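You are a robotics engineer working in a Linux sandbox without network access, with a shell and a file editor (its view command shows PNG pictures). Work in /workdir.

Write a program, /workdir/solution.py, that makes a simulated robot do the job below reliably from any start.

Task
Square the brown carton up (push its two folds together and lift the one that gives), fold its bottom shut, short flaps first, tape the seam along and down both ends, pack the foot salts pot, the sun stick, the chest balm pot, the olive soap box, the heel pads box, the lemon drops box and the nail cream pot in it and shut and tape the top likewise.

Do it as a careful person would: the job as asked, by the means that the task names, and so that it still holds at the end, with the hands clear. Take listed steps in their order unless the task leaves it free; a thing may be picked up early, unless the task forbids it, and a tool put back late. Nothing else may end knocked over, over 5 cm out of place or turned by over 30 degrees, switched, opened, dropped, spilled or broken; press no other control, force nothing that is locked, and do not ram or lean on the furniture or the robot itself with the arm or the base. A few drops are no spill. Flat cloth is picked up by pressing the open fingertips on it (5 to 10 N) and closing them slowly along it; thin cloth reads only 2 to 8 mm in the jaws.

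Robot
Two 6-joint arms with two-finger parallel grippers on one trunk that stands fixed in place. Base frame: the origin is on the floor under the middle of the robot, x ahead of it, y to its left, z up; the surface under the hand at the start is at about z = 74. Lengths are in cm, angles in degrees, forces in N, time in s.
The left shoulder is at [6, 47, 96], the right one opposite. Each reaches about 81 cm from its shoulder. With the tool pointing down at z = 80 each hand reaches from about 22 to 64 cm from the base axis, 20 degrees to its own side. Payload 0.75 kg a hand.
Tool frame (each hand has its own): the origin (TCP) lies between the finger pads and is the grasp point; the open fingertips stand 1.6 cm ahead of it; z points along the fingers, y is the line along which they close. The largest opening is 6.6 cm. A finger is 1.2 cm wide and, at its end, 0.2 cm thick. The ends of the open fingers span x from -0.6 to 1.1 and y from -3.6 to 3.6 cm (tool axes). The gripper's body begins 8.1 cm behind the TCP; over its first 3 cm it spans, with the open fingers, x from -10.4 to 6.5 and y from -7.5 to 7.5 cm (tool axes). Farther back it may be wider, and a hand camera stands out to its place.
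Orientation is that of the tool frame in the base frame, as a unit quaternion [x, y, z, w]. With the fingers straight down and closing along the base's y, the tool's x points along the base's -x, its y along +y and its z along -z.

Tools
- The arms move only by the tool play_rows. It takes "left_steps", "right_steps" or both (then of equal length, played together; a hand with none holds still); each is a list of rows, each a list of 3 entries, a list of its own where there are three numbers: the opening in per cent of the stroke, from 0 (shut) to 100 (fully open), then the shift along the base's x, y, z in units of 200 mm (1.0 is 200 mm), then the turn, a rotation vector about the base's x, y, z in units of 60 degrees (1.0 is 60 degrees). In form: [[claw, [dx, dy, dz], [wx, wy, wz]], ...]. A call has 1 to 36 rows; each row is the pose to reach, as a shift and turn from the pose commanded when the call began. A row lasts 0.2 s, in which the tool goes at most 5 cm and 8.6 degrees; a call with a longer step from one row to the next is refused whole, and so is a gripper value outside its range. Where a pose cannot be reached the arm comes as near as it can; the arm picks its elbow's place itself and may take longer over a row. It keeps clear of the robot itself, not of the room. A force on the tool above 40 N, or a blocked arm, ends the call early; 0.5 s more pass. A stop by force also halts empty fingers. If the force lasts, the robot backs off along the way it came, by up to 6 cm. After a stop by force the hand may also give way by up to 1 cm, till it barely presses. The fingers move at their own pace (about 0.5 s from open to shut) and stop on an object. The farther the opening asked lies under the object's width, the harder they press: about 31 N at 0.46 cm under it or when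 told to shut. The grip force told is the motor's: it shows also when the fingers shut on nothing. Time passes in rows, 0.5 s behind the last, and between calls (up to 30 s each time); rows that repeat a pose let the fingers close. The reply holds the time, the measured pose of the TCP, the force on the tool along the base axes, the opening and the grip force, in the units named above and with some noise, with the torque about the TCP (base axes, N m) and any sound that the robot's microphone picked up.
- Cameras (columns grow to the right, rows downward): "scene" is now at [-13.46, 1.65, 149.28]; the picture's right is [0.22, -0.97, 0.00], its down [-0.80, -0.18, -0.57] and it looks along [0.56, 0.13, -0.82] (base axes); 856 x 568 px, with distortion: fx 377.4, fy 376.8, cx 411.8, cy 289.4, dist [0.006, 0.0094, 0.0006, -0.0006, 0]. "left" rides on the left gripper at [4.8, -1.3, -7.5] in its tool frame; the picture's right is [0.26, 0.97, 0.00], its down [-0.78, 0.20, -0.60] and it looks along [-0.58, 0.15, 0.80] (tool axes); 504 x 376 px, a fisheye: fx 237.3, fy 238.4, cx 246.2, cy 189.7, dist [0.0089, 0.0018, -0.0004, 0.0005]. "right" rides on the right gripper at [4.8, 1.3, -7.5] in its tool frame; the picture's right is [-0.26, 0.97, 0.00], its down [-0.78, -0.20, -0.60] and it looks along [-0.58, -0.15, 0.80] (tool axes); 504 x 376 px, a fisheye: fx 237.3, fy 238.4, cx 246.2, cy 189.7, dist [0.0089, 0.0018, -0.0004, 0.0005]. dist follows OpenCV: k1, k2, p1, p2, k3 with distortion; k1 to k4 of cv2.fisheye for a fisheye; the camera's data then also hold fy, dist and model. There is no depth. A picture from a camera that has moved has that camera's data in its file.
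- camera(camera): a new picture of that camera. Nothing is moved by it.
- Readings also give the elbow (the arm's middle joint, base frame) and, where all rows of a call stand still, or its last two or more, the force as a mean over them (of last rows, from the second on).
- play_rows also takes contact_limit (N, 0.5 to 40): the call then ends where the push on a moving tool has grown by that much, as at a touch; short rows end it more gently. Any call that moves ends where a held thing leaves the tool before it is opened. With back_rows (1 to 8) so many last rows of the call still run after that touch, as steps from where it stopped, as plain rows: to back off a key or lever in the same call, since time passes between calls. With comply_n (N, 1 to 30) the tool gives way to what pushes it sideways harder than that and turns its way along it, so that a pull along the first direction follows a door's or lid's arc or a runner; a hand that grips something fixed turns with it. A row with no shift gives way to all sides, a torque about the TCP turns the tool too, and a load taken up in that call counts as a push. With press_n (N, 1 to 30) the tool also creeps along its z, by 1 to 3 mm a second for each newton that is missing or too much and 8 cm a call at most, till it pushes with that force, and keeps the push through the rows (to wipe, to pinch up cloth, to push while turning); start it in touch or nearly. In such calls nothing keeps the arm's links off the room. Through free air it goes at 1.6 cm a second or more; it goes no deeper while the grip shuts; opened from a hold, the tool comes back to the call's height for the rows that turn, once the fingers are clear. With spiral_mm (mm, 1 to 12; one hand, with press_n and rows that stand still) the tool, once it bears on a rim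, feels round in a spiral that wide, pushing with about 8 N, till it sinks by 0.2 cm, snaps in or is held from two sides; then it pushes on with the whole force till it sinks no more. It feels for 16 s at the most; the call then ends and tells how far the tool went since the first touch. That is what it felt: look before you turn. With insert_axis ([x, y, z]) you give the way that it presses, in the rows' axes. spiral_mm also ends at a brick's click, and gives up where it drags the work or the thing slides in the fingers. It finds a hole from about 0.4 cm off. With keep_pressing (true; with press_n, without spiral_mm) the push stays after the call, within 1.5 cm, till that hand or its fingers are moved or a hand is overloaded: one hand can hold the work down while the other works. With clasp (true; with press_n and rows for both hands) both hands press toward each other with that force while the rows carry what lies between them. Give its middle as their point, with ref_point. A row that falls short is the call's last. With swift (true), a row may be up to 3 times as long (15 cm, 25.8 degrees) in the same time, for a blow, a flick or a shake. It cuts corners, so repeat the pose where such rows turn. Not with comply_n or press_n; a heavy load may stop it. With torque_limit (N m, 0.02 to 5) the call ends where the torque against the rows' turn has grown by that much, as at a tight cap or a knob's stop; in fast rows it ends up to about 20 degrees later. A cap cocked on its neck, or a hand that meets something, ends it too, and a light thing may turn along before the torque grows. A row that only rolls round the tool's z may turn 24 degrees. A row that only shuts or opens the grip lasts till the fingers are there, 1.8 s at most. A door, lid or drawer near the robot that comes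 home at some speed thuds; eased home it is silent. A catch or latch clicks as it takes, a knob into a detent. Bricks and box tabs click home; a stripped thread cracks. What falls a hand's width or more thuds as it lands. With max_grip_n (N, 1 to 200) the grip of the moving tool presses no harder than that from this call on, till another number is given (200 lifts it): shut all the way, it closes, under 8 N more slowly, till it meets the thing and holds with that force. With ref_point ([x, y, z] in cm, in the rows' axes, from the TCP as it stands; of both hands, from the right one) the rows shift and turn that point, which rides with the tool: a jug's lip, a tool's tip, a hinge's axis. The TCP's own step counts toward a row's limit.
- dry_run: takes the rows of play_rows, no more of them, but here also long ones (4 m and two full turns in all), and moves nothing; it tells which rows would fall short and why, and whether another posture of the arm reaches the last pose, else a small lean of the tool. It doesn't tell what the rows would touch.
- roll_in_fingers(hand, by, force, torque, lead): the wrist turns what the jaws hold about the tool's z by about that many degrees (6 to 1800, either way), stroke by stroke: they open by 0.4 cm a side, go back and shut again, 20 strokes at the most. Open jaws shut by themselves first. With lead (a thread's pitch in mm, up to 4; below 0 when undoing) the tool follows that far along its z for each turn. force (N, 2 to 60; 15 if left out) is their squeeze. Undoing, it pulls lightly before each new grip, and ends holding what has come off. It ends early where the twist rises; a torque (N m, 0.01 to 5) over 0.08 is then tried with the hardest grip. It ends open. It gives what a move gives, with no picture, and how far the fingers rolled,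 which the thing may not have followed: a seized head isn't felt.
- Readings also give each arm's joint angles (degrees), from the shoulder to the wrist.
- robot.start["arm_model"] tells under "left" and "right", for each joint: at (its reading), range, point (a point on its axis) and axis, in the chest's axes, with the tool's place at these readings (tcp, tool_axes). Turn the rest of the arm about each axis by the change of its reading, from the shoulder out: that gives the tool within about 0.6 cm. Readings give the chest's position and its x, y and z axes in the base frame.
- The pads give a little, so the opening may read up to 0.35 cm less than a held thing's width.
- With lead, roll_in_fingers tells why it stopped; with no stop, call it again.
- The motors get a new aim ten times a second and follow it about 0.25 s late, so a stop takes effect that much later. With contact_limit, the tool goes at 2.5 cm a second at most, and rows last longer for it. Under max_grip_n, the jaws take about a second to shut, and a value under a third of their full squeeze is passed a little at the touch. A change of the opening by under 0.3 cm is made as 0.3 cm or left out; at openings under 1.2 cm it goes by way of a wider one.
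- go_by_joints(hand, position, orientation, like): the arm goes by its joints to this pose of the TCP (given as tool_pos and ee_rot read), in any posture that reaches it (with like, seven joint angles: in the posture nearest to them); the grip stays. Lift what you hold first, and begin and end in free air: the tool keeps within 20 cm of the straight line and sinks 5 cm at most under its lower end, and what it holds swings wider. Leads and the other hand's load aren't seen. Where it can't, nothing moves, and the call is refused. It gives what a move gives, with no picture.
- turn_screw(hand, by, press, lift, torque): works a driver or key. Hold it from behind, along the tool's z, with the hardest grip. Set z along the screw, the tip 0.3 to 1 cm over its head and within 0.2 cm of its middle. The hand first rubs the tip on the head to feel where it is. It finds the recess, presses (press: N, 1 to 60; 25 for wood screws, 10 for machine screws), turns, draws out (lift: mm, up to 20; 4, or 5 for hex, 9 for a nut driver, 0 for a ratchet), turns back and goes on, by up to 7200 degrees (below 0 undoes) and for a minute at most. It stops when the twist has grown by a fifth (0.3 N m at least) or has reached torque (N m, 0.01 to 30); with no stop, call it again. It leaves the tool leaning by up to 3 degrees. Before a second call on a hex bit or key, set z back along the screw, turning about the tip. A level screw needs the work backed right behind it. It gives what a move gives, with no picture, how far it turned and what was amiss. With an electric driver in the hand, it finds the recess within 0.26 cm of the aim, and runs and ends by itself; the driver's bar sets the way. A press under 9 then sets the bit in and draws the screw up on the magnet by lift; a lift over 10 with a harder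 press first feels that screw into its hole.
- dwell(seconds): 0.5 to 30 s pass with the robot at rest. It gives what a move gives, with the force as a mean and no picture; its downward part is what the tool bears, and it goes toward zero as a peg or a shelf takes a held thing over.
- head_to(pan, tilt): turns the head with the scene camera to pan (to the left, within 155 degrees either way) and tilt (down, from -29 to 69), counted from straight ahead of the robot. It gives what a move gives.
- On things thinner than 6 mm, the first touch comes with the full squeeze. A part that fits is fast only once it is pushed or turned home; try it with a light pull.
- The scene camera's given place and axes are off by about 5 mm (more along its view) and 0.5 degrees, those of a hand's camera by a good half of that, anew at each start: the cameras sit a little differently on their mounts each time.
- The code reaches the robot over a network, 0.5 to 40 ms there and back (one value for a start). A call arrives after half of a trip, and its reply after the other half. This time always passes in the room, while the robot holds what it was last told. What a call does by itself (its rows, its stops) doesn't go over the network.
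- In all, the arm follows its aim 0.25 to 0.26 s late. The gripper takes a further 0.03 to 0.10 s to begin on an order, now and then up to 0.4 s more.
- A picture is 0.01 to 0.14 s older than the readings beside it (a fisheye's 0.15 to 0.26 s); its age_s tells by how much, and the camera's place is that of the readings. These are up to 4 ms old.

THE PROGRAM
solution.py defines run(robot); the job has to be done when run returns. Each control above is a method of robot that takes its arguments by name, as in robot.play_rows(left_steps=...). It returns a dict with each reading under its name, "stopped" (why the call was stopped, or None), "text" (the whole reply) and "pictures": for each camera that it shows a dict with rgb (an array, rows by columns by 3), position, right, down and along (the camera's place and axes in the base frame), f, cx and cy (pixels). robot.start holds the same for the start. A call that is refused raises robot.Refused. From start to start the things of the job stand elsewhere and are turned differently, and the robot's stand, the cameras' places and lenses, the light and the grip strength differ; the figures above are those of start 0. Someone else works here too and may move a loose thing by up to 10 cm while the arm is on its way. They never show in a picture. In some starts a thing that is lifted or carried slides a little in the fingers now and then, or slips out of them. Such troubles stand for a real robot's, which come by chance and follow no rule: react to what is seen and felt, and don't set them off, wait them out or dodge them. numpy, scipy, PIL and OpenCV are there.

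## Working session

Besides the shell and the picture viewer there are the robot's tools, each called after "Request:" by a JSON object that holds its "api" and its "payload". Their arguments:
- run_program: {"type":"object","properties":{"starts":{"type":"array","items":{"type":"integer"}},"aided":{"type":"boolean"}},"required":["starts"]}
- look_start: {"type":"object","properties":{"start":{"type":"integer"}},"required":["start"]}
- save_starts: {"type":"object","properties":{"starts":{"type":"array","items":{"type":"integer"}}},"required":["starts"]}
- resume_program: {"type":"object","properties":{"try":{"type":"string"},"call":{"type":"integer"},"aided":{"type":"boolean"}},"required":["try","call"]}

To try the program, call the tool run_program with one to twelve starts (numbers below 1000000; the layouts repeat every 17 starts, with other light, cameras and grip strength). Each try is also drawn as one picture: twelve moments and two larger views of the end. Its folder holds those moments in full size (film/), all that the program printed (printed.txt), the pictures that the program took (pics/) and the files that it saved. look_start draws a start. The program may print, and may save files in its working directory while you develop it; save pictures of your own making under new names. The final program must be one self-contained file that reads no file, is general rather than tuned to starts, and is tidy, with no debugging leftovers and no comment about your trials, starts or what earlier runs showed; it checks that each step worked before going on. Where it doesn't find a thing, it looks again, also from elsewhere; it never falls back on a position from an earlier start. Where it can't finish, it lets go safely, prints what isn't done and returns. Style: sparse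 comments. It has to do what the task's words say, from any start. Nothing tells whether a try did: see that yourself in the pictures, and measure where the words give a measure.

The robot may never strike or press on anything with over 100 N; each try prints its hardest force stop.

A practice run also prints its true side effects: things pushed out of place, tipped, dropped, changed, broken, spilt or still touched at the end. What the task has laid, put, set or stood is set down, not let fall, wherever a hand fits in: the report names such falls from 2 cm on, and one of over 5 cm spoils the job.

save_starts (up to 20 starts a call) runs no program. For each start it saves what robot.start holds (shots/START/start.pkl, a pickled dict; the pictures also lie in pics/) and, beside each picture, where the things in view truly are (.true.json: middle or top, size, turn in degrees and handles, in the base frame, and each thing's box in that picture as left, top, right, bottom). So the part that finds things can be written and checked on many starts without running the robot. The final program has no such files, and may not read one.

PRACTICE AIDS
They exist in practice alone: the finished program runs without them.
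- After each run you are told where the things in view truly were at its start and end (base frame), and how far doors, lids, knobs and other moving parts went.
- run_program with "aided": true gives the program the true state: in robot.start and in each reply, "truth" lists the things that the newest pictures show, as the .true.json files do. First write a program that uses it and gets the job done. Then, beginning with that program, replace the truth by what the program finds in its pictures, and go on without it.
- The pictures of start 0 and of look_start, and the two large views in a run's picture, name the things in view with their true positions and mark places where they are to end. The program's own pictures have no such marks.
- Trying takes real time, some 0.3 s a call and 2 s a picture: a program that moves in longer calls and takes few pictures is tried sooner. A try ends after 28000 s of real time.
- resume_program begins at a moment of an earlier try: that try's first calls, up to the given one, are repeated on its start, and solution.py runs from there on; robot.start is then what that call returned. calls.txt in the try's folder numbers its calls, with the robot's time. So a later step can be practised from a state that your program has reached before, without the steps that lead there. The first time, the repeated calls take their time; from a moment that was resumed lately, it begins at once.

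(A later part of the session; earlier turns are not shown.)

```bash
cd /workdir && cat src/f_shell.py src/g_bench.py
```

```text
# ---------------------------------------------------------------- the carton's shape, and finding it in pictures

WIDE, LONG, FLAP = 7.7, 11.2, 7.65
FAR, LEFT, NEAR, RIGHT = range(4)
HINGES, INSET = vec(5.09, 4.68, 5.09, 4.68), vec(.2, .5, .2, .5)
CARTON_FLOOR = BOARD + .8
PLATFORM = vec((18.8, -99, 83.3), (18.8, 99, 83.3), (-50, 99, 83.3), (-50, -99, 83.3))


def hidden(points, eye, panels):
    """Which points lie behind any of these rectangles."""
    corner, u, v = panels[:, 0], panels[:, 1] - panels[:, 0], panels[:, 3] - panels[:, 0]
    normal, rays = np.cross(u, v), points - eye
    t = ((corner - eye) * normal).sum(1) / (rays @ normal.T + 1e-9)
    hit = eye + t[..., None] * rays[:, None] - corner
    inside = [np.abs((hit * side).sum(2) / (side * side).sum(1) - .5) < .5 for side in (u, v)]
    return (inside[0] & inside[1] & (t > 0) & ((1 - t) * np.linalg.norm(rays, axis=1)[:, None] > .7)).any(1)


class Carton:
    """x runs across the seam, y along it, z out of the end that is worked on. Flaps count inward from upright."""

    def __init__(self, stance, x, y, yaw, skew=0, flaps=(0, 0, 0, 0)):
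        self.stance, self.numbers = stance, vec(x, y, yaw, skew, *flaps)
        self.place, self.yaw, self.skew, self.flaps = self.numbers[:2], yaw, skew, self.numbers[4:]
        self.R = rz(yaw) @ ry(-90 * (stance == 'lying'))
        self.centre = vec(x, y, BOARD + {'lying': .2 + WIDE * cos(skew), 'bottom up': 12.75, 'upright': 5.25}[stance])
        self.top = self.centre + HINGES[LEFT] * self.R[:, 2]

    @property
    def shut(self):
        return self.flaps.min() > 80

    def at(self, pose):
        """The true pose for one that is given from the middle between the short flaps' hinges."""
        return Pose(self.top + self.R @ pose.p, self.R @ pose.R, pose.grip, pose.push and (self.R @ pose.push[0], pose.push[1]))

    def panels(self):
        """The corners of the four flaps, the four walls and, while they are open, the other end's flaps."""
        start = vec((1, -1), (1, 1), (-1, 1), (-1, -1)) @ vec((WIDE * cos(self.skew), -WIDE * sin(self.skew), 0), (0, LONG, 0))
        end = np.roll(start, -1, 0)
        along = (end - start) / np.linalg.norm(end - start, axis=1)[:, None]
        up = np.outer(HINGES, Z)
        a, b = start + along * INSET[:, None], end - along * INSET[:, None]
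        out = FLAP * (np.outer(cos(self.flaps), Z) + sin(self.flaps)[:, None] * np.cross(Z, along))
        panels = [(a + up, b + up, b + up + out, a + up + out), (start - up, end - up, end + up, start + up)]
        if self.stance != 'upright':
            panels.append((a - up, b - up, b - up - FLAP * Z, a - up - FLAP * Z))
        return self.centre + np.concatenate([np.stack(corners, 1) for corners in panels]) @ self.R.T

    def encloses(self, points):
        return (np.abs((points[..., :2] - self.place) @ self.R[:2, :2]) < (WIDE, LONG)).all(-1) & (self.stance == 'upright')

    def block(self):
        corners = (self.panels.reshape(-1, 3) - self.centre) @ self.R
        low, high = corners.min(0) - .2, corners.max(0) + .2
        return Block(self.centre + self.R @ (low + high) / 2, self.R, (high - low) / 2)

    def blocks(self):
        blocks = []
        for a, b, c, d in self.panels:
            blocks.append(Block((a + c) / 2, frame(d - a, b - a), vec(.2, math.dist(a, b) / 2, math.dist(a, d) / 2)))
        return blocks

    def sketch(self, view, flaps=range(4)):
        """Its edges as a view shows them, with those of these flaps only."""
        blend, panel, kind = outline(len(self.panels))
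        points = np.einsum('npc,ncx->npx', blend, self.panels[panel])
        shown = ~hidden(points[:, 1], view.p, np.vstack([self.panels, [PLATFORM]])) & ((panel > 3) | np.isin(panel, flaps))
        return sketch(view, Edges(points, kind), shown)

    def changed(self, by):
        x, y, yaw, skew, *flaps = self.numbers + by
        return Carton(self.stance, x, y, yaw, skew, flaps)

    def with_flaps(self, flaps):
        return Carton(self.stance, *self.numbers[:4], flaps)

    def likeness(self, view, flap):
        """How well a view bears out this flap: edges round it, and none across its face."""
        a, b, c, d = self.panels[flap]
        rim = edges([(d, c, EITHER, 5), (a, d, EITHER, 3), (b, c, EITHER, 3)])
        face = a + np.linspace(.12, .88, 5)[:, None, None] * (b - a) + np.linspace(.12, .9, 14)[:, None] * (d - a)
        drawn, pixels = sketch(view, rim, ~hidden(rim.points[:, 1], view.p, self.panels)), view.project(face)
        seen = ~hidden(face.reshape(-1, 3), view.p, self.panels).reshape(5, -1) * sample(view.clear, pixels)
        steps = (np.linalg.norm(np.diff(sample(view.tone, pixels), axis=1), axis=2) * seen[:, 1:] * seen[:, :-1]).max(1)
        facing = min(1, 4 * abs(unit(np.cross(b - a, d - a)) @ unit(view.p - c)))
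        off = np.arange(-4, 4.1, .5) * math.dist(view.p, c) / view.focal[0]
        edge = (responses(drawn, 4)[1] * np.exp(-off ** 2 / .18)).max(1) - .4 * drawn.shown * sample(view.clear, drawn.pixels[:, 1])
        return edge.sum() - facing * (steps ** 2 / (steps ** 2 + .02)).sum()

    def gapes(self, views):
        """Whether the views show a long flap standing open."""
        best = [sum(self.changed((angle - self.flaps[flap]) * np.eye(8)[4 + flap]).likeness(view, flap) for view in views)
                for flap in (FAR, NEAR) for angle in range(16, 61, 3)]  #D print('gapes', max(best))
        return max(best) > 1.5

    def taped(self, view):
        """At which places, from the right wall over the seam to the left wall, a view shows tape on both sides of the middle."""
        along = np.r_[-14.2, -12.8, np.linspace(-10, 10, 9), 12.8, 14.2]
        down = (np.abs(along) - LONG - .15).clip(0)
        middles = self.top + np.column_stack([0 * along, along - np.sign(along) * down, .55 - down]) @ self.R.T
        normals = np.where(down[:, None] > 0, np.outer(np.sign(along), self.R[:, 1]), Z)
        pixels = view.project(middles[:, None] + np.outer((-5.6, -.7, .7, 5.6), self.R[:, 0]))
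        orange, clear = sample(cv2.blur(view.tone, (3, 3)), pixels)[..., 1:].sum(2), sample(view.clear, pixels) > 0
        card = np.where(clear, orange, np.inf)[:, ::3].min(1)
        facing = ((view.p - middles) * normals).sum(1) > .25 * np.linalg.norm(view.p - middles, axis=1)
        return facing & clear[:, 1:3].all(1) & (orange[:, 1:3].min(1) > card + .25)

    def fitted(self, views, spread, flaps=range(4), reach=24):
        """The carton near this one that suits the views best, and the share of its edges that they show."""
        free = np.flatnonzero(spread)

        def model(x):
            carton = self.changed(x @ np.eye(8)[free])
            return [carton.sketch(view, flaps) for view in views]

        x, score = search(model, np.zeros(len(free)), vec(*spread)[free], reach)
        return self.changed(x @ np.eye(8)[free]), score.sum()

    def with_flaps_found(self, views):
        carton = self
        for flap in (NEAR, LEFT, RIGHT, FAR, NEAR):
            options = [carton.changed((angle - carton.flaps[flap]) * np.eye(8)[4 + flap]) for angle in range(int(min(self.flaps[flap], 0)) - 16, 101, 2)]
            scores = [sum(option.likeness(view, flap) for view in views) - abs(option.flaps[flap] - self.flaps[flap]) / 60 for option in options]
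            carton = options[int(np.argmax(scores))]
        return carton

    def found(self, views, within=1):
        """The carton as the views show it, if it is not far from this guess."""
        lying = self.stance == 'lying'
        loose = not lying and not self.shut
        spread = (2.5, 2.5, 6, 12 if lying else 4 * (self.stance != 'upright'), 0, 0, 0, 0)
        starts = [(0, 0, 0)] + [np.multiply(way, (5, 5, 14)) * within for way in itertools.product((-1, 0, 1), repeat=3)
                                if 0 < np.abs(way).sum() <= within]
        fits = [self.changed((*start, 0, 0, 0, 0, 0)).fitted(views, spread, range(4 * (not loose))) for start in starts]
        carton = max(fits, key=lambda fit: fit[1])[0]
        if loose:
            carton = carton.with_flaps_found(views)
        return carton.fitted(views, (.6, .6, 2, spread[3] / 2) + (4 * loose,) * 4, reach=6)


@functools.cache
def outline(count):
    """The pieces of the edges of so many panels: how each is blended from its panel's corners, the panel, the kind."""
    corner, lines, panel = np.eye(4), [], []
    for i in range(count):
        across = 4 if i % 2 else 6
        sides = ((0, 1, across), (1, 2, 3), (2, 3, across)) if i // 4 == 1 else ((1, 2, 2), (2, 3, across), (3, 0, 2))
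        lines += [(corner[a], corner[b], EITHER, n) for a, b, n in sides]
        panel += [i] * sum(n for _, _, n in sides)
    blend, kind = edges(lines)
    return blend, np.array(panel), kind


# ---------------------------------------------------------------- the bench and what stands on it

class Bench:
    """Knows where things are, and looks for them."""

    def __init__(self, robot):
        self.body = Body(robot)
        self.left, self.right = self.body.left, self.body.right
        self.items = goods()
        self.board = self.flat = self.gun = self.gun_home = self.gun_hold = self.carton = None
        self.steepest, self.strips = 68, []

    def park(self, *arms):
        def to_its_side(arm):
            self.body.travel(arm, Pose(vec(31, 41 * arm.sign, 108), DOWN, STROKE))

        for arm in arms:
            try:
                to_its_side(arm)
            except Failed:
                to_its_side(self.body.other(arm))
                to_its_side(arm)

    def get_ready(self):
        body = self.body
        body.things = {'bench': between_corners((0, -70, 0), (110, 70, 86)), 'sheet': between_corners((64, -70, 0), (110, 70, 104))}
        body.take(body.robot.head_to(pan=0, tilt=50))
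        self.park(self.left, self.right)
        scene = body.look()
        board, flat = find_bench(scene)
        body.furniture = furniture(find_booth(scene))
        shots = {side: [] for side in SIDE}
        for arm in (self.left, self.right):
            for q in SURVEY:
                body.travel(arm, arm.pose_at(vec(*q)))
                shots[arm.side].append((body.look(arm), arm.joints))
            self.park(arm)
        self.board, self.flat = fit_errors(body, scene, shots, board, flat)
        for arm in (self.left, self.right):
            for view, joints in shots[arm.side]:
                view.p, view.R = arm.eye(view, joints)
            body.wood[arm.side] = wood_tone([view for view, _ in shots[arm.side]], self.board)
        scene.p, scene.R = scene.nudged(body.head)
        body.wood['scene'] = wood_tone([scene], self.board)
        board = Block(vec(*self.board[:2], TABLE), rz(self.board[2]), vec(17, 47, BOARD - TABLE))
        body.furniture = [board, *furniture(find_booth(scene))]
        body.things = {'sheet': find_sheet(scene)}
        self.note_flat(self.flat)
        self.note_gun(find_gun([scene], self.board + (2, -39, 0)))

    def note_flat(self, flat):
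        self.flat = flat
        self.body.things['carton'] = Block(vec(*flat[:2], BOARD), rz(flat[2]), vec(12.8, 18.6, 1.4))

    def note_gun(self, gun):
        if gun is None:
            raise Failed('the tape gun is not to be seen')
        self.gun = gun
        self.body.things.update(gun_blocks(gun))

    def floor(self, points):
        """The height of what bears a thing under each point."""
        sheet = self.body.things['sheet']
        on_board = (np.abs((points[..., :2] - self.board[:2]) @ rz(self.board[2])[:2, :2]) < (17, 47)).all(-1)
        depth, across, _ = np.moveaxis((points - sheet.centre) @ sheet.axes, -1, 0)
        slope = np.where(np.abs(across) < sheet.half[1], points[..., 2] - (depth + sheet.half[0]) / sheet.axes[2, 0], 0)
        inside = self.carton.encloses(points) if self.carton else False
        return np.maximum(np.where(inside, CARTON_FLOOR, np.where(on_board, BOARD, TABLE)), slope)

    def look(self, arm=None):
        view = self.body.look(arm)
        view.hide(*(block for name, block in self.body.things.items() if name in GUN_PARTS))
        return view

    def peek(self, arm, point, views=(), distance=15, side=(0, 0, 0)):
        """A hand's view of a point, from that side, or from another than these views."""
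        blocks, options = self.body.obstacles(), []
        for heading, tilt, far in itertools.product(range(-150, 151, 30), (10, 30, 50, 70), (0, 8)):
            R = rz(heading) @ ry(-tilt) @ DOWN
            pose = Pose(point - (distance + far) * R[:, 2], R, STROKE)
            sight = unit(point - pose.p - R @ (4.8, 0, -7.5))
            alike = sum(max(0, unit(point - view.p) @ sight - .6) for view in views) + sight @ side
            options += [(400 * alike + 5 * far + tilt / 3 + np.abs(q - arm.q).max() / 3, q) for q in arm.postures(pose, 8)]
        for _, q in sorted(options, key=lambda option: option[0]):
            if gap(arm.balls(q), blocks) > 3:
                self.body.travel(arm, arm.pose_at(q)._replace(grip=STROKE))
                return self.look(arm)
        raise Failed(f'the {arm.side} hand gets no view of {point.round()}')

    def arm_for(self, point):
        return self.left if point[1] > 0 else self.right

    def note(self, item):
        self.body.things[item.name] = item.block()

    def places_of(self, item, view):
        """Where a view may show an item, the likeliest first."""
        found = [(item.fit([view], self.floor, place), item.centre, item.axes) for place in item.likely_places(view, self.floor)]
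        taken, places = [other.centre for other in self.items if other.known and other is not item], []
        for score, centre, axes in sorted(found, key=lambda entry: -entry[0]):
            if score > .5 and centre[2] < 88 and all(math.dist(centre, place) > 3 for place in taken):
                taken.append(centre)
                places.append((centre, axes))
        return places

    def take_stock(self):
        scene = self.look()
        for item in sorted(self.items, key=lambda item: item.mark not in GAUDY):
            for item.centre, item.axes in self.places_of(item, scene)[:1]:
                item.views = [scene]
                self.note(item)

    def outlooks(self, lost_at):
        """Views of where a thing was lost, then of the whole bench: the head's, then the hands'."""
        if lost_at is not None:
            self.park(self.body.other(self.arm_for(lost_at)))
            with contextlib.suppress(Failed):
                yield self.peek(self.arm_for(lost_at), lost_at, distance=20)
        self.park(self.left, self.right)
        yield self.look()
        for arm in (self.left, self.right):
            for x, y in ((58, 14), (55, 34), (36, 36), (30, 10)):
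                with contextlib.suppress(Failed):
                    yield self.peek(arm, vec(x, self.board[1] + y * arm.sign, 77), distance=22)
            self.park(arm)

    def inspect(self, item, view):
        """Takes a close look where a view has shown an item; says whether it is there."""
        place, views = item.centre, [view]
        arm = self.arm_for(place)
        self.note(item)
        self.park(self.body.other(arm))
        for _ in range(2):
            views.append(self.peek(arm, place, views))
            score = item.fit(views, self.floor, place)
            if item.tilt < 1 and score > 1:
                break
        self.note(item)
        item.known = score > .7 and any(item.shows_in(view) for view in views[1:])
        item.views = views if item.known else []
        return item.known

    def find(self, item):
        likeliest = self.body.things.get(item.name)
        if item.views and self.inspect(item, item.views[0]):
            return
        for view in self.outlooks(item.lost_at):
            for item.centre, item.axes in self.places_of(item, view):
                if self.inspect(item, view):
                    return
        self.body.things.pop(item.name, None)
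        if likeliest:
            self.body.things[item.name] = likeliest
        raise Failed(f'the {item.name} is not to be found')
```

```bash
cd /workdir && cat src/i_fold.py
```

```text
# ---------------------------------------------------------------- squaring and folding

FOLD_A, FOLD_B, FOLD_C = 18.5, -3.5, -18.4
WORK = {'bottom up': vec(35, -12.5, 44), 'upright': vec(41.3, -12, 43)}
ACROSS, HOLDING = ((-3.3, 5.2, 5.5), (-3.3, 5.2, 3.2)), (-2.8, 5, 1.1)
DOWN_ALREADY = 74
WATCH = {'left': Pose(vec(34, 21, 109), rz(-80) @ ry(-10) @ DOWN, STROKE), 'right': Pose(vec(40, -37, 109), rz(90) @ ry(-10) @ DOWN, STROKE)}


def flipped(way):
    return [pose._replace(R=pose.R @ rz(180)) for pose in way]


def pinch_way(pose, grip=4.5, back=8):
    pose = pose._replace(grip=grip)
    return [shifted(pose, -back * pose.R[:, 2]), pose]


def on_flap(flap, bend, lean=0, along=0, radius=5.2, grip=0, tilt=None):
    """Pinches a flap that is bent inward so far. Lean turns the hand in the flap's plane, tilt is its own bend."""
    F = rz(90 * (flap - LEFT))
    hinge = vec(along, (WIDE, LONG)[flap % 2], HINGES[flap] - HINGES[LEFT])
    return tip_at(F @ (hinge + rx(bend) @ (0, 0, radius)), F @ rx(bend if tilt is None else tilt) @ ry(lean) @ DOWN, grip)


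def overbend(rest, goal):
    """How far a flap has to be bent, so that it springs back to a goal."""
    return rest + (goal - rest + 7.6) / .53


def twisting(flap, rest, goal, lean, tilt):
    """Pinches a flap with the hand tilted so much more, and bends it inward."""
    def pinch(bend, tilt=None):
        return on_flap(flap, bend, lean, -.6 * sin(lean), tilt=tilt)

    peak = overbend(rest, goal)
    way = pinch_way(pinch(rest, rest + tilt), STROKE, 7) + [pinch(rest + tilt / 2, rest + tilt)]
    way += [pinch(bend) for bend in (*np.linspace(rest + max(tilt, 25), peak, 3), (goal + peak) / 2)]
    return way + pinch_way(pinch(goal + 6), 4, 9)[::-1]


def straddling(k, inward, up, roll=0, grip=STROKE, press=0, pitch=32):
    """One finger's tip over the short flap at end k, the other outside the near long flap."""
    span = -X * cos(roll) + vec(0, -k * sin(pitch), cos(pitch)) * sin(roll)
    R = frame((0, -k * cos(pitch), -sin(pitch)), -k * span)
    return tip_at(vec(-4, k * (LONG - inward), up) + span * (grip / 2 + .1), R, grip, (-press * Z, TIP * Z))


def latching_way(k, rest):
    """One finger folds the short flap and bears on the carton; the other rolls the long flap over it; both let go.

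    A short flap that is down already lies under the long one, so the finger comes to it from the end."""
    def touch(bend, off=.6):
        return 5.6 * sin(bend) - off * cos(bend), 5.6 * cos(bend) + off * sin(bend), 0

    if rest > DOWN_ALREADY:
        fold = [(-6, 10, 45), *np.linspace((-4, 3.5, 45), (0, 1, 45), 5), *np.linspace((1, 1, 45), (3.4, .6, 45), 4)]
    else:
        fold = [(-4, 10, 0), (-3, touch(rest, 2)[1], 0), *(touch(bend) for bend in np.linspace(rest, 105, 8))]
    roll = [(4.3 - 1.8 * t, -1.6 + 1.2 * t, 90 * t, min(STROKE, 9 - 4.8 * t), 12) for t in np.linspace(fold[0][2] / 90, 1, 7)]
    leave = [(2.5, -.4, 85, STROKE, 4), (0, .8, 85), (-4, 3.5, 80), (-6, 10, 60)]
    return [straddling(k, *step) for step in fold + roll + leave]


def poking(k, slant, out, radius, off):
    """Shut fingers from end k at the far (k = 1) or near long flap, when that is bent out so far; off counts inward."""
    pitch, heading = slant
    along = (np.interp(out, (-30, -5, 60), (2.5, -1.2, 0)) + .6 * max(0, radius - 7)) * (off > 0)
    point = (k * (WIDE + radius * sin(out) - off * cos(out)), k * along, .4 + radius * cos(out) + off * sin(out))
    return tip_at(point, rz(heading) @ frame((0, -k * cos(pitch), -sin(pitch)), k * X), 0)


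def bending_out(rest, goal):
    """Steps for poking that leave a flap, which rests so far out, at a goal."""
    to = max(overbend(rest, goal), 2 * goal + 8)
    leave = [(.8 * to - 4, 5.5, .5), (goal + 8, 5.5, 1), (goal - 10, 6, 3), (goal - 20, 12, 3)]
    return [(rest, 10, 2.8), (rest, 5.5, 2.6), *((out, 5.5, .3) for out in np.linspace(rest, to, 11)), *leave]


def bending_in(rest, goal):
    leave = [(goal - 15, 5.8, -1.2), (goal + 6, 6, -2), (goal + 6, 9, -2), (goal + 6, 11, -2)]
    return [(rest - 12, 12.5, -3), (rest, 7.2, -2.8), *((out, 5.8, -1.2) for out in np.linspace(rest, goal - 34, 11)), *leave]


def over_flaps(x, y, z, press=0):
    """Shut fingers that lie slantwise across the long flaps."""
    d = -vec(sin(50), cos(50), 0)
    return tip_at((x, y, z), frame(d * cos(19) - Z * sin(19), np.cross(d, Z)), 0, (-press * Z, TIP * Z))


def sweeping(rest):
    """Steps for over_flaps that push the far long flap in, close to where the right hand bears, and ride over its edge."""
    arc = [(WIDE - 5.5 * sin(bend) + off * cos(bend), -4, .9 + 5.5 * cos(bend) + off * sin(bend))
           for bend, off in ((rest, 3), *((bend, .2) for bend in np.linspace(rest, max(rest, 50), 5)))]
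    return [(arc[0][0] + 3, 2, 12), *arc, (.5, -4, 6), (-.5, 0, 6.2), (-2.3, 4, 6.2)]


class Folder(Porter):
    def note_carton(self, carton):
        self.carton = carton
        self.body.things['carton'] = carton.block()

    def watch(self, *arms):
        """Draws these hands back to where they overlook the carton; returns their views and the head's."""
        for arm in arms:
            self.body.travel(arm, WATCH[arm.side])
        return [self.look()] + [self.look(arm) for arm in arms]

    def see_carton(self, *arms):
        """Finds the carton near where it should be; looks again, and farther round, if it doesn't show well."""
        for within in (1, 2):
            views = self.watch(*arms or (self.left, self.right))
            carton, score = self.carton.found(views, within)  #D self.score = score
            if score > 22 * len(views):
                self.note_carton(carton)
                return views
        raise Failed('the carton is not to be made out')

    def both(self, way, **how):
        """Moves both hands; the way is a function of the arm."""
        return self.body.go(**{arm.side: way(arm) for arm in (self.left, self.right)}, **how)

    def follow(self, ways, part, **how):
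        return self.body.go(**{side: way[part] for side, way in ways.items()}, **how)

    def roomiest(self, arm, ways, enough=1.2, touched=('carton',), spare=lambda way: np.inf):
        """The first of these ways that leaves the arm enough room, else the one that leaves most."""
        blocks, best, most = self.body.obstacles(*touched), None, 0
        for way in ways:
            room_left = min(enough, spare(way))
            if room_left > most:
                room_left = min(room_left, self.leeway(arm, way, blocks, most))
            if room_left > most:
                best, most = way, room_left
        if best is None:
            raise Failed(f'the {arm.side} arm has no room at the {next(iter(touched))}')
        return best

    def beside(self, flap, way):
        """The room between a hand that works on this flap and the other flaps."""
        others = [block for i, block in enumerate(self.carton.blocks()[:4]) if i != flap]
        return min(gap(hand_balls(pose, pose.grip), others) for pose in filled(way))

    def approach(self, **ways):
        """Brings the hands to where their ways begin, from above if there is no plain route."""
        body = self.body
        for side, way in ways.items():
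            try:
                body.travel(body.arms[side], way[0], way[1:])
            except Failed:
                body.travel(body.arms[side], shifted(way[0], 9 * Z), way)
                body.move(body.arms[side], way[0])
        body.settle(*(body.arms[side] for side in ways))

    def open_out(self, fork):
        """Pushes the two folds together and swings the one that gives up and over."""
        body, F = self.body, rz(self.flat[2])

        def tips(k, y, z, inward=0, up=0):
            grip = .25 if k > 0 else fork
            point = F @ (0, y + k * .4 * (grip + .4), z + .3 * (grip + .4)) + (*self.flat[:2], BOARD)
            return tip_at(point, F @ rx(-36 * k) @ DOWN, grip, (F @ (0, -k * inward, up), TIP * Z))

        def swing(angle, inward=0, up=0):
            return tips(-1, FOLD_B - 15 * cos(angle), 15 * sin(angle), inward, up)

        edge = {1: FOLD_A, -1: FOLD_C}
        rise = ((8, 22, 10), (15, 17, 7), (25, 14, 4), (40, 10, 0), (55, 8, 0), (70, 7, 0), (85, 5, -5))
        over = [swing(angle, 0, -down) for angle, down in ((95, 20), (105, 17), (115, 14), (124, 12), (131, 11))]
        back = [swing(angle, 0, -7) for angle in (120, 110, 100)] + [swing(96)._replace(grip=3)]
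        self.approach(left=[tips(1, FOLD_A + 2, 4), tips(1, FOLD_A, 0)], right=[tips(-1, FOLD_C - 2, 4), *(swing(*s) for s in rise), *over])
        self.both(lambda arm: tips(arm.sign, edge[arm.sign] + 1.8 * arm.sign, 0, 0, -9), speed=1.2)
        self.both(lambda arm: [tips(arm.sign, edge[arm.sign], 0, push, -9) for push in (3, 22)], speed=.4)
        body.go(left=[tips(1, FOLD_A, 0, push, -9) for _, push, _ in rise], right=[swing(*step) for step in rise], speed=.7)
        body.go(left=tips(1, FOLD_A + 1, 0), right=over[0], speed=1)
        body.move(self.left, [tips(1, FOLD_A + 8, 4), tips(1, FOLD_A + 14, 22)])  #D self.dev('away')
        body.move(self.right, over[1:], speed=.5, hold=2)  #D self.dev('over')
        body.move(self.right, back, speed=1, hold=2)  #D self.dev('back')
        body.move(self.right, [shifted(back[-1], F @ (0, -y, z)) for y, z in ((2.5, 1), (4, 3.5), (10, 8))], speed=1)

    def square_up(self):
        for fork in (1.15, 1.4, .9, 1.15, 1.6):
            if self.carton:
                break
            self.park(self.left, self.right)
            self.note_flat(find_flat(self.look(), self.flat))
            self.open_out(fork)
            self.note_carton(Carton('lying', *(rz(self.flat[2]) @ (0, 5.5, 0))[:2] + self.flat[:2], self.flat[2], 4))
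            try:
                self.see_carton()
            except Failed:
                self.carton = None
        if self.carton is None or abs(self.carton.skew) > 20:
            raise Failed('the carton does not open out')

    def carry(self, arm, flap, holds, goal):
        """Takes the carton by a flap, in the best of these ways, and stands it at a goal."""
        start, ways = self.carton, []
        corners = (start.panels.reshape(-1, 3) - start.centre) @ start.R
        for hold, dip in holds:
            way = pinch_way(start.at(hold._replace(R=ry(dip) @ hold.R)))
            for t, clear in [(t, 2.5) for t in np.linspace(0, 1, 11)] + [(1, 1), (1, -.2)]:
                R = rz(start.yaw + (goal.yaw - start.yaw) * t) @ ry(-90 * (1 - t) * (start.stance == 'lying'))
                centre = vec(*start.place + (goal.place - start.place) * t, BOARD + clear - (corners @ R.T)[:, 2].min())
                way.append(Pose(centre + R @ (hold.p + HINGES[LEFT] * Z), R @ ry(dip * max(0, 1 - 3 * t)) @ hold.R, 0))
            ways.append(way)
        way = self.roomiest(arm, ways, spare=lambda way: self.beside(flap, way[:2]))
        self.approach(**{arm.side: way})
        self.body.move(arm, way[1], speed=1.5, options=FIRM)
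        self.body.grip(arm, 0)  #D self.dev('pinch')
        held = .1 < arm.opening < .9
        if held:
            self.body.move(arm, way[2:-1], speed=1.6, spin=6)  #D self.dev('carried')
            self.body.move(arm, way[-1], speed=.5, hold=1)
            self.note_carton(goal)
        self.body.grip(arm, 4)
        self.body.move(arm, pinch_way(arm.aim, 4, 9)[0], speed=2)
        return held

    def stand_up(self):
        skew = self.carton.skew
        holds = [on_flap(FAR, 0, lean, along + WIDE * sin(skew), 3.3) for lean, along in ((-30, 0), (-15, -2.5), (-45, 0), (-30, 2.5))]
        holds = [(hold, dip) for dip in (0, 8, 15, 22) for hold in holds + flipped(holds)]
        held = self.carton.stance != 'lying' or self.carry(self.left, FAR, holds, Carton('bottom up', *WORK['bottom up'], skew))
        self.see_carton()
        if not held:
            raise Failed('the hand missed the flap')

    def twist(self, flap, goal):
        """Pinches a flap and bends it inward: a push would tip the carton, or fold the tube flat. Says whether it gave."""
        body, carton = self.body, self.carton
        arm = self.left if flap == FAR else self.right
        ways = [twisting(flap, carton.flaps[flap], goal, lean, tilt) for tilt in (10, 20, 30) for lean in (0, -14, 14, -25, 25)]
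        ways = [[carton.at(pose) for pose in each] for way in ways for each in (way, flipped(way))]
        way = self.roomiest(arm, ways, spare=lambda way: self.beside(flap, way) + .5)
        self.approach(**{arm.side: way})
        body.move(arm, way[1], speed=2, options=FIRM)
        body.move(arm, way[2], hold=3)  #D self.dev('pinch')
        gave = body.move(arm, way[3], speed=1, spin=4) and arm.opening < .9  #D self.dev('begun')
        if gave:
            body.move(arm, way[4:6], speed=1, spin=4, hold=2)  #D self.dev('twist')
            body.move(arm, way[6:8], speed=1, spin=5, hold=2)
            self.note_carton(carton.with_flaps(np.where(np.arange(4) == flap, goal, carton.flaps)))
        body.move(arm, way[8:] if gave else way[1::-1], speed=2)
        self.see_carton()
        return gave

    def poke(self, bending, goals):
        """Bends both long flaps at once, so that the pushes cancel; the goals count outward."""
        carton, ways = self.carton, {}
        for arm, flap, goal in zip((self.left, self.right), (FAR, NEAR), goals):
            options = [[carton.at(poking(arm.sign, slant, *step)) for step in bending(-carton.flaps[flap], goal)]
                       for slant in ((55, -30), (45, -40), (50, -15), (60, 0), (40, -20))]
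            ways[arm.side] = self.roomiest(arm, options + [flipped(way) for way in options])
        if min(gap_between(hand_balls(a, 0), hand_balls(b, 0)) for a, b in zip(*ways.values())) < .8:
            raise Failed('the hands would meet between the long flaps')
        self.approach(**ways)
        self.follow(ways, slice(1, 2), speed=1.5)  #D self.dev('in')
        self.follow(ways, slice(2, -4), speed=.9, hold=2)  #D self.dev('bent')
        self.follow(ways, slice(-4, None), speed=1.5)
        self.note_carton(carton.with_flaps((-goals[0], carton.flaps[LEFT], -goals[1], carton.flaps[RIGHT])))
        self.see_carton()

    def set_long_flaps(self, goal, least, most):
        """Bends the long flaps to a goal, counted outward, unless they are between these angles."""
        for _ in range(6):
            out = -self.carton.flaps[[FAR, NEAR]]
            if out.min() < least:
                self.poke(bending_out, np.maximum(out, goal))
            elif out.max() <= most:
                return
            elif out.min() > goal + 20:
                self.poke(bending_in, (goal, goal))
            else:
                self.twist((FAR, NEAR)[out.argmax()], -goal)
        raise Failed('the long flaps do not stay where they are bent')

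    def borne(self, *arms):
        """Whether these hands, which press down, have met something at the height that was meant."""
        return all(abs(arm.pose.p[2] - arm.aim.p[2] - .4) < 1.4 for arm in arms)

    def hold_down(self, *steps, speed=1.2):
        return self.body.move(self.left, [self.carton.at(over_flaps(*step)) for step in steps], speed=speed)

    def press_shut(self):
        """Lowers the fingers that lie across the long flaps. Where an edge catches on them, they ease off and slide."""
        for slide in (None, -1.2, .8):
            if slide:
                self.hold_down((HOLDING[0] + slide, HOLDING[1], 4.2), (HOLDING[0] + slide, HOLDING[1], 1.6))
            lowered = self.hold_down(HOLDING, speed=1) and self.hold_down((*HOLDING, 8))  #D self.dev('lowered')
            if lowered and self.borne(self.left) and self.hold_down((*HOLDING, 20)):
                self.note_carton(self.carton.with_flaps((90,) * 4))  #D self.dev('down')
                return True
        return False

    def latching_ways(self):
        ways = {}
        for arm, flap in ((self.left, LEFT), (self.right, RIGHT)):
            way = [self.carton.at(pose) for pose in latching_way(arm.sign, self.carton.flaps[flap])]
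            ways[arm.side] = self.roomiest(arm, (way, flipped(way)))
        return ways

    def fold_flaps(self):
        """Folds the short flaps and the near long one; the right hand keeps them so till the left has brought the far one."""
        body, carton, ways = self.body, self.carton, self.latching_ways()
        self.approach(**ways)
        if not (self.follow(ways, slice(1, 11), speed=1, hold=1) and self.borne(self.left, self.right)):
            self.follow(ways, slice(9, None, -1), speed=1.2)
            return False
        #D self.dev('arc')
        self.follow(ways, slice(11, 17), speed=1, spin=6, hold=1)  #D self.dev('roll')
        body.move(self.left, ways['left'][17:], speed=1.2)  #D self.dev('left out')
        self.note_carton(carton.with_flaps((carton.flaps[FAR], 88, 66, 95)))
        self.see_carton(self.left)
        latched = self.carton.flaps[NEAR] > 35
        if latched:
            sweep = sweeping(self.carton.flaps[FAR])
            self.approach(left=[self.carton.at(over_flaps(*step)) for step in sweep])
            self.hold_down(*sweep[1:])  #D self.dev('swept')
            self.note_carton(self.carton.with_flaps((52, 88, 62, 95)).fitted([self.look(), self.look(self.left)], (2, 2, 6, 2, 6, 0, 6, 0))[0])  #D print('refit', fm(self.carton.numbers))
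            latched = self.hold_down(*ACROSS)  #D self.dev('across')
        body.move(self.right, ways['right'][17:], speed=1.2)  #D self.dev('right out')
        return latched and self.press_shut()

    def lift_off(self):
        """Draws the left hand away, if it lies on the long flaps."""
        x, y, z = (self.left.tip - self.carton.top) @ self.carton.R
        if math.hypot(x, y, z) < 9:
            self.hold_down((x, y, z + .5), (x + 1.5, y, max(z, 1) + 3), (14, 4, 12))

    def reopened(self):
        """Lets go of flaps that are not fast, and sees how they have sprung back."""
        self.lift_off()
        self.note_carton(self.carton.with_flaps((20, 45, 20, 45)))
        self.see_carton()

    def make_ready_to_fold(self):
        """Gets the long flaps out of the short ones' way, and braces the open tube by creasing those."""
        self.put_in_place(3)
        if self.carton.flaps[[LEFT, RIGHT]].min() > DOWN_ALREADY and self.carton.flaps[[FAR, NEAR]].max() > 12:
            return
        self.set_long_flaps(4, -1.7 if self.carton.flaps[[LEFT, RIGHT]].min() < 12 else -15, 14)
        for flap in (LEFT, RIGHT) * 3 * (self.carton.stance == 'bottom up'):
            if self.carton.flaps[flap] < 12 and not self.twist(flap, 22):
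                self.set_long_flaps(7, 3, 14)
        if self.carton.stance == 'bottom up' and self.carton.flaps[[LEFT, RIGHT]].min() < 12:
            raise Failed('the short flaps do not bend')
        self.put_in_place()
```

```bash
cd /workdir && cat src/h_goods.py src/l_pack.py
```

```text
# ---------------------------------------------------------------- moving the goods

Move = namedtuple('Move', 'worth arm hold put rise swing', defaults=(0,))
GENTLE, FIRM = {'max_grip_n': 12}, {'max_grip_n': 200}

# In the order of packing: the place across and along the carton, the hand's heading there, and the turn of its grip.
PLACES = {'chest balm pot': (-4, .7, 145, 0), 'nail cream pot': (4.6, -.5, -21, 0), 'lemon drops box': (-3.6, -6.4, 223, 90),
          'heel pads box': (-3.9, 7.3, 131, 0), 'foot salts pot': (3.4, -7.2, -48, 0), 'olive soap box': (2.8, 5.7, 75, 0),
          'sun stick': (.1, -3, -90, 0)}
LEANING, OVER_THE_FLAPS = ry(-30) @ DOWN, 18


def packing_holds(item):
    end, spin = np.sign(item.axes[2, 2]), PLACES[item.name][3]
    turns = [ry(90 - 90 * end) @ rz(spin + more) @ LEANING for more in range(0, 360, 15 if item.round else 180)]
    return [tip_at(end * (item.size[2] / 2 - 1.4) * Z + R[:, 2], R, min(STROKE, item.width(R) + 3)) for R in turns]


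def held_at(item, hold, swing=0):
    """The tool's pose for a hold. Fingers that are swung a little aslant turn the item as they shut."""
    return hold._replace(p=item.centre + item.axes @ hold.p, R=rz(swing) @ item.axes @ hold.R)


def pick_way(pick):
    z = pick.R[:, 2]
    return [shifted(pick, -8 * z), pick, shifted(pick, 5 * unit(2 * Z - z))]


class Porter(Bench):
    def leeway(self, arm, way, blocks, least=.2):
        """The room that the arm has along a way, in cm; its joints' room counts too."""
        for q in sorted(arm.postures(way[1], 3), key=room, reverse=True):
            if gap(padded(arm.balls(q, way[1].grip)), blocks) < least:
                break
            (before, a), (after, b) = arm.follow(q, way[:1]), arm.follow(q, way[2:])
            if min(a, b) > 3:
                return min(a / 6, b / 6, gap(padded(np.vstack([arm.balls(p, way[1].grip) for p in before + after])), blocks))
        return -1

    def picks(self, item, arm, swing):
        """The best way to take an item at each pitch and depth, with its worth."""
        blocks, found = self.body.obstacles(item.name), []
        for pitch, worth, holds in item.holds():
            options = []
            for hold in holds:
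                pick = held_at(item, hold, swing)
                if pick.R[2, 2] < -.05 and abs(pick.R[2, 1]) < .6:
                    leeway = self.leeway(arm, pick_way(pick), blocks)
                    if leeway > .2:
                        options.append((worth + min(leeway, 1.5) + min(hold.grip - item.width(hold.R), 2.5) / 2 - 2 * abs(pick.R[2, 1])
                                        - np.abs(arm.posture(pick, arm.q) - arm.q).max() / 600, pitch, hold))
            found += sorted(options, key=lambda option: -option[0])[:1]
        return sorted(found, key=lambda option: -option[0])

    def put_at(self, item, hold, R, place, loose=1.8):
        """The tool's pose that sets an item down there, with the tool turned so."""
        axes = R @ hold.R.T
        centre = vec(*place, self.floor(vec(*place, 0)) + np.abs(axes[2]) @ item.size / 2)
        return Pose(centre + axes @ hold.p, R, min(STROKE, item.width(hold.R) + loose))

    def is_stored(self, item):
        x, y, _ = item.centre
        aside = abs(y - self.board[1]) > 39 or (y - self.board[1] > 33 and abs(x - self.board[0]) > 9.5)
        return item.tilt < 1 and aside and math.hypot(x - 6, abs(y) - 47) < 52

    def free_places(self, item, arm, xs, ys):
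        others = [block for name, block in self.body.things.items() if name != item.name]
        places = [rz(self.board[2])[:2, :2] @ (x, y * arm.sign) + self.board[:2] for y in ys for x in xs]
        return [place for place in places if 25 < place[0] < 54 and gap(vec((*place, 77, 5)), others) > 0]

    def packing_hold(self, item):
        """The best way for the right hand to take a standing item so that it can go into the carton, if there is one."""
        blocks, best, most = self.body.obstacles(item.name), None, .5
        for hold in packing_holds(item) if item.tilt < 1 else ():
            leeway = self.leeway(self.right, pick_way(held_at(item, hold)), blocks, most)
            if most < min(leeway, 2):
                best, most = hold, min(leeway, 2)
        return best

    def plan_move(self, item, stands, swing):
        """Stands the item on either end at one of an arm's stands, handy for packing if it can; else lays it down to take it anew."""
        moves, blocks = [], self.body.obstacles(item.name)
        for arm in (self.left, self.right):
            if item.centre[1] * arm.sign < -14:
                continue
            spare = self.free_places(item, arm, (6, 9, 3, 12, 0, -8, -11), (26, 29, 32, 23, 36, 40, 52))
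            ends = ((0, 0, stands(arm)), (180, .3, stands(arm)), (90, 4, spare), (-90, 4, spare))
            for (worth, pitch, hold), (quarter, cost, places) in itertools.product(self.picks(item, arm, swing), ends):
                lean, worth = wrap(pitch - quarter), worth - cost - .5 * (arm is self.right)
                for place, heading in itertools.product(places, (0, 180, 90, -90, 45, -45, 135, -135)):
                    if abs(lean) > 75 or any(move.worth >= worth for move in moves):
                        break
                    put = self.put_at(item, hold, rz(heading) @ ry(lean) @ DOWN, place)
                    if self.leeway(arm, [shifted(put, 7 * Z), put], blocks, .5) > .5:
                        handy = quarter % 180 or place[1] > 20 or self.packing_hold(item.held(put, hold))
                        moves.append(Move(worth - 1.5 * (not handy), arm, hold, put, 7, swing))
        return max(moves, key=lambda move: move.worth, default=None)

    def carrying(self, arm):
        return len(arm.holds) > 0 and arm.opening > arm.span - .7

    def take(self, item, move):
        body, arm, hold = self.body, move.arm, move.hold
        planned = held_at(item, hold, move.swing)
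        body.travel(arm, pick_way(planned)[0], pick_way(planned)[1:])
        body.settle(arm)
        if not item.track(self.look(arm)):
            raise Failed(f'the {item.name} is not where it was')
        above, pick, lifted = pick_way(held_at(item, hold, move.swing))
        if not body.move(arm, [between(above, pick, .4), pick], speed=1, options=GENTLE):
            raise Failed(f'the hand met something at the {item.name}')
        if math.dist(arm.pose.p, pick.p) < 1.5:
            body.settle(arm, within=.3)
        body.grip(arm, 0)
        if abs(arm.opening - item.width(hold.R)) > .8:
            raise Failed(f'the hand missed the {item.name}')
        del body.things[item.name]
        arm.span, arm.holds = arm.opening, carried(item.balls(), Pose(-hold.p @ hold.R, hold.R.T))
        body.move(arm, lifted._replace(grip=0), speed=2)

    def bring(self, item, move):
        """Carries the item to above its place; returns the hand's view there and the hold that it shows."""
        body, arm = self.body, move.arm
        for again in (True, True, False):
            try:
                if self.carrying(arm):
                    body.travel(arm, shifted(move.put, move.rise * Z)._replace(grip=0), [move.put])
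                break
            except Failed:
                if not again:
                    raise
        if not self.carrying(arm):
            raise Failed(f'the {item.name} slipped')
        view = self.look(arm)
        hold = item.hold_seen(view, arm.pose, move.hold)  #D holdlog(self, item, arm, move.hold, hold)
        return view, hold

    def set_down(self, item, arm, hold, put):
        """Lowers the item to its place and opens the fingers; they stay just above it."""
        body = self.body
        body.move(arm, shifted(put, 1.6 * Z)._replace(grip=0), speed=2)
        if math.dist(arm.pose.p, arm.aim.p) > 1.5 or not self.carrying(arm):
            raise Failed(f'the {item.name} met something on its way down')
        body.settle(arm, within=.3)
        body.move(arm, shifted(put, -.15 * Z)._replace(grip=0), speed=.5, hold=1)
        body.grip(arm, put.grip)
        arm.empty()
        vars(item).update(vars(item.held(put, hold)))
        self.note(item)
        body.move(arm, [shifted(put, 2 * Z), shifted(put, 7 * Z)], speed=2)

    @contextlib.contextmanager
    def holding(self, item, move):
        """Takes an item for a move. After a mishap the hand lets go, and the item counts as lost."""
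        self.park(self.body.other(move.arm))
        try:
            self.take(item, move)
            yield
        except Failed:
            item.lose(move.arm.tip if len(move.arm.holds) else item.centre)
            self.let_go(move.arm)
            raise

    def shift(self, item, stands):
        move = next(filter(None, (self.plan_move(item, stands, swing) for swing in (0, 10, -10, 18, -18))), None)
        if move is None:
            item.lose(item.centre)
            raise Failed(f'no hand can take the {item.name}')
        with self.holding(item, move):
            hold, planned = self.bring(item, move)[1], item.held(move.put, move.hold)
            R = planned.axes @ hold.R
            if self.leeway(move.arm, [move.arm.aim, self.put_at(item, hold, R, planned.centre[:2])], self.body.obstacles(), 0) <= 0:
                R = move.put.R
            self.set_down(item, move.arm, hold, self.put_at(item, hold, R, planned.centre[:2]))

    def let_go(self, arm):
        """Backs off after a mishap. What is still held is lowered till it stands."""
        body = self.body
        if self.carrying(arm):
            drop = min(gap(carried(arm.holds, arm.pose), body.furniture[:2]), 30)
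            body.move(arm, shifted(arm.pose, -drop * Z), speed=.5, options={'contact_limit': 8})
        body.move(arm, arm.aim._replace(grip=STROKE, push=None))
        arm.empty()
        for back in pick_way(arm.aim)[::-2]:
            if arm.follow(arm.q, [back])[1] > 0 and body.move(arm, back, speed=2):
                break

    def persevere(self, item, done, step, tries=6):
        """Takes steps with an item till it is done; says whether it is."""
        for _ in range(tries):
            try:
                if not item.known:
                    self.find(item)
                if not done(item):
                    step(item)
                if done(item):
                    return True
            except Failed as trouble:
                print(f'Once more: {trouble}.')
        return False

    def store(self, item):
        self.shift(item, lambda arm: self.free_places(item, arm, range(13, -17, -2), (42, 51.5)) +
                   self.free_places(item, arm, (13, 11, -11, -13), (34.5,)))

    def clear_bench(self):
        """Stands all the goods out of the carton's way."""
        self.take_stock()
        left = sorted(self.items, key=lambda item: -item.centre[0] if item.views else 0)
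        for check in (True, False, False):
            left = [item for item in left if not self.persevere(item, self.is_stored, self.store, 4)]
            self.park(self.left, self.right)
            if check:
                scene = self.look()
                for item in self.items:
                    if item not in left and not item.shows_in(scene):
                        item.lose(item.centre)
                        left.append(item)
        if left:
            raise Failed(f'the {left[0].name} could not be cleared out of the way')


# ---------------------------------------------------------------- packing

class Packer(Turner):
    def place_in_carton(self, item, hold, planned):
        """The tool's pose that stands the item at its place; it was to be held as planned, and is held so."""
        u, v, heading, _ = PLACES[item.name]
        R = self.carton.R @ rz(heading) @ LEANING @ planned.R.T @ hold.R
        return self.put_at(item, hold, R, (self.carton.centre + self.carton.R @ (u, v, 0))[:2], 1.1)

    def hand_over(self, item):
        """Stands the item where the right hand can take it for packing."""
        between_arms = [vec(max(26, self.board[0] - 13) + x, y) for x, y in ((0, 9), (0, 11), (2, 11), (0, 7))]
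        right = self.free_places(item, self.right, (-8, -11, 6, 9, 3, 12), (26, 29, 23))
        self.shift(item, lambda arm: between_arms if arm is self.left else right)

    def put_in(self, item, planned):
        body, arm = self.body, self.right
        move = Move(0, arm, planned, self.place_in_carton(item, planned, planned), OVER_THE_FLAPS)
        with self.holding(item, move):
            view, hold = self.bring(item, move)
            views = [self.look(), view]
            for view in views:
                view.hide(item.held(arm.pose, hold).block())
            carton, score = self.carton.fitted(views, (1, 1, 2, 0, 2, 1, 2, 1), reach=12)  #D cartonlog(self, carton, score, views)
            self.note_carton(carton)
            put = self.place_in_carton(item, hold, planned)
            body.move(arm, [shifted(put, up * Z)._replace(grip=0) for up in (OVER_THE_FLAPS, 10)], speed=2)
            body.settle(arm)
            self.set_down(item, arm, hold, put)
        item.track(self.look(arm))
        body.move(arm, shifted(put, 15 * Z))

    def is_packed(self, item):
        return self.carton.encloses(item.centre) and (item.centre + item.corners @ item.axes.T)[:, 2].max() < self.carton.top[2]

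    def pack(self, item):
        hold = self.packing_hold(item)
        if hold is None:
            self.hand_over(item)
        else:
            self.put_in(item, hold)

    def pack_all(self):
        self.put_in_place()
        self.set_long_flaps(46, 35, 70)
        for item in sorted(self.items, key=lambda item: list(PLACES).index(item.name)):
            if not self.persevere(item, self.is_packed, self.pack):
                raise Failed(f'the {item.name} could not be packed')
```

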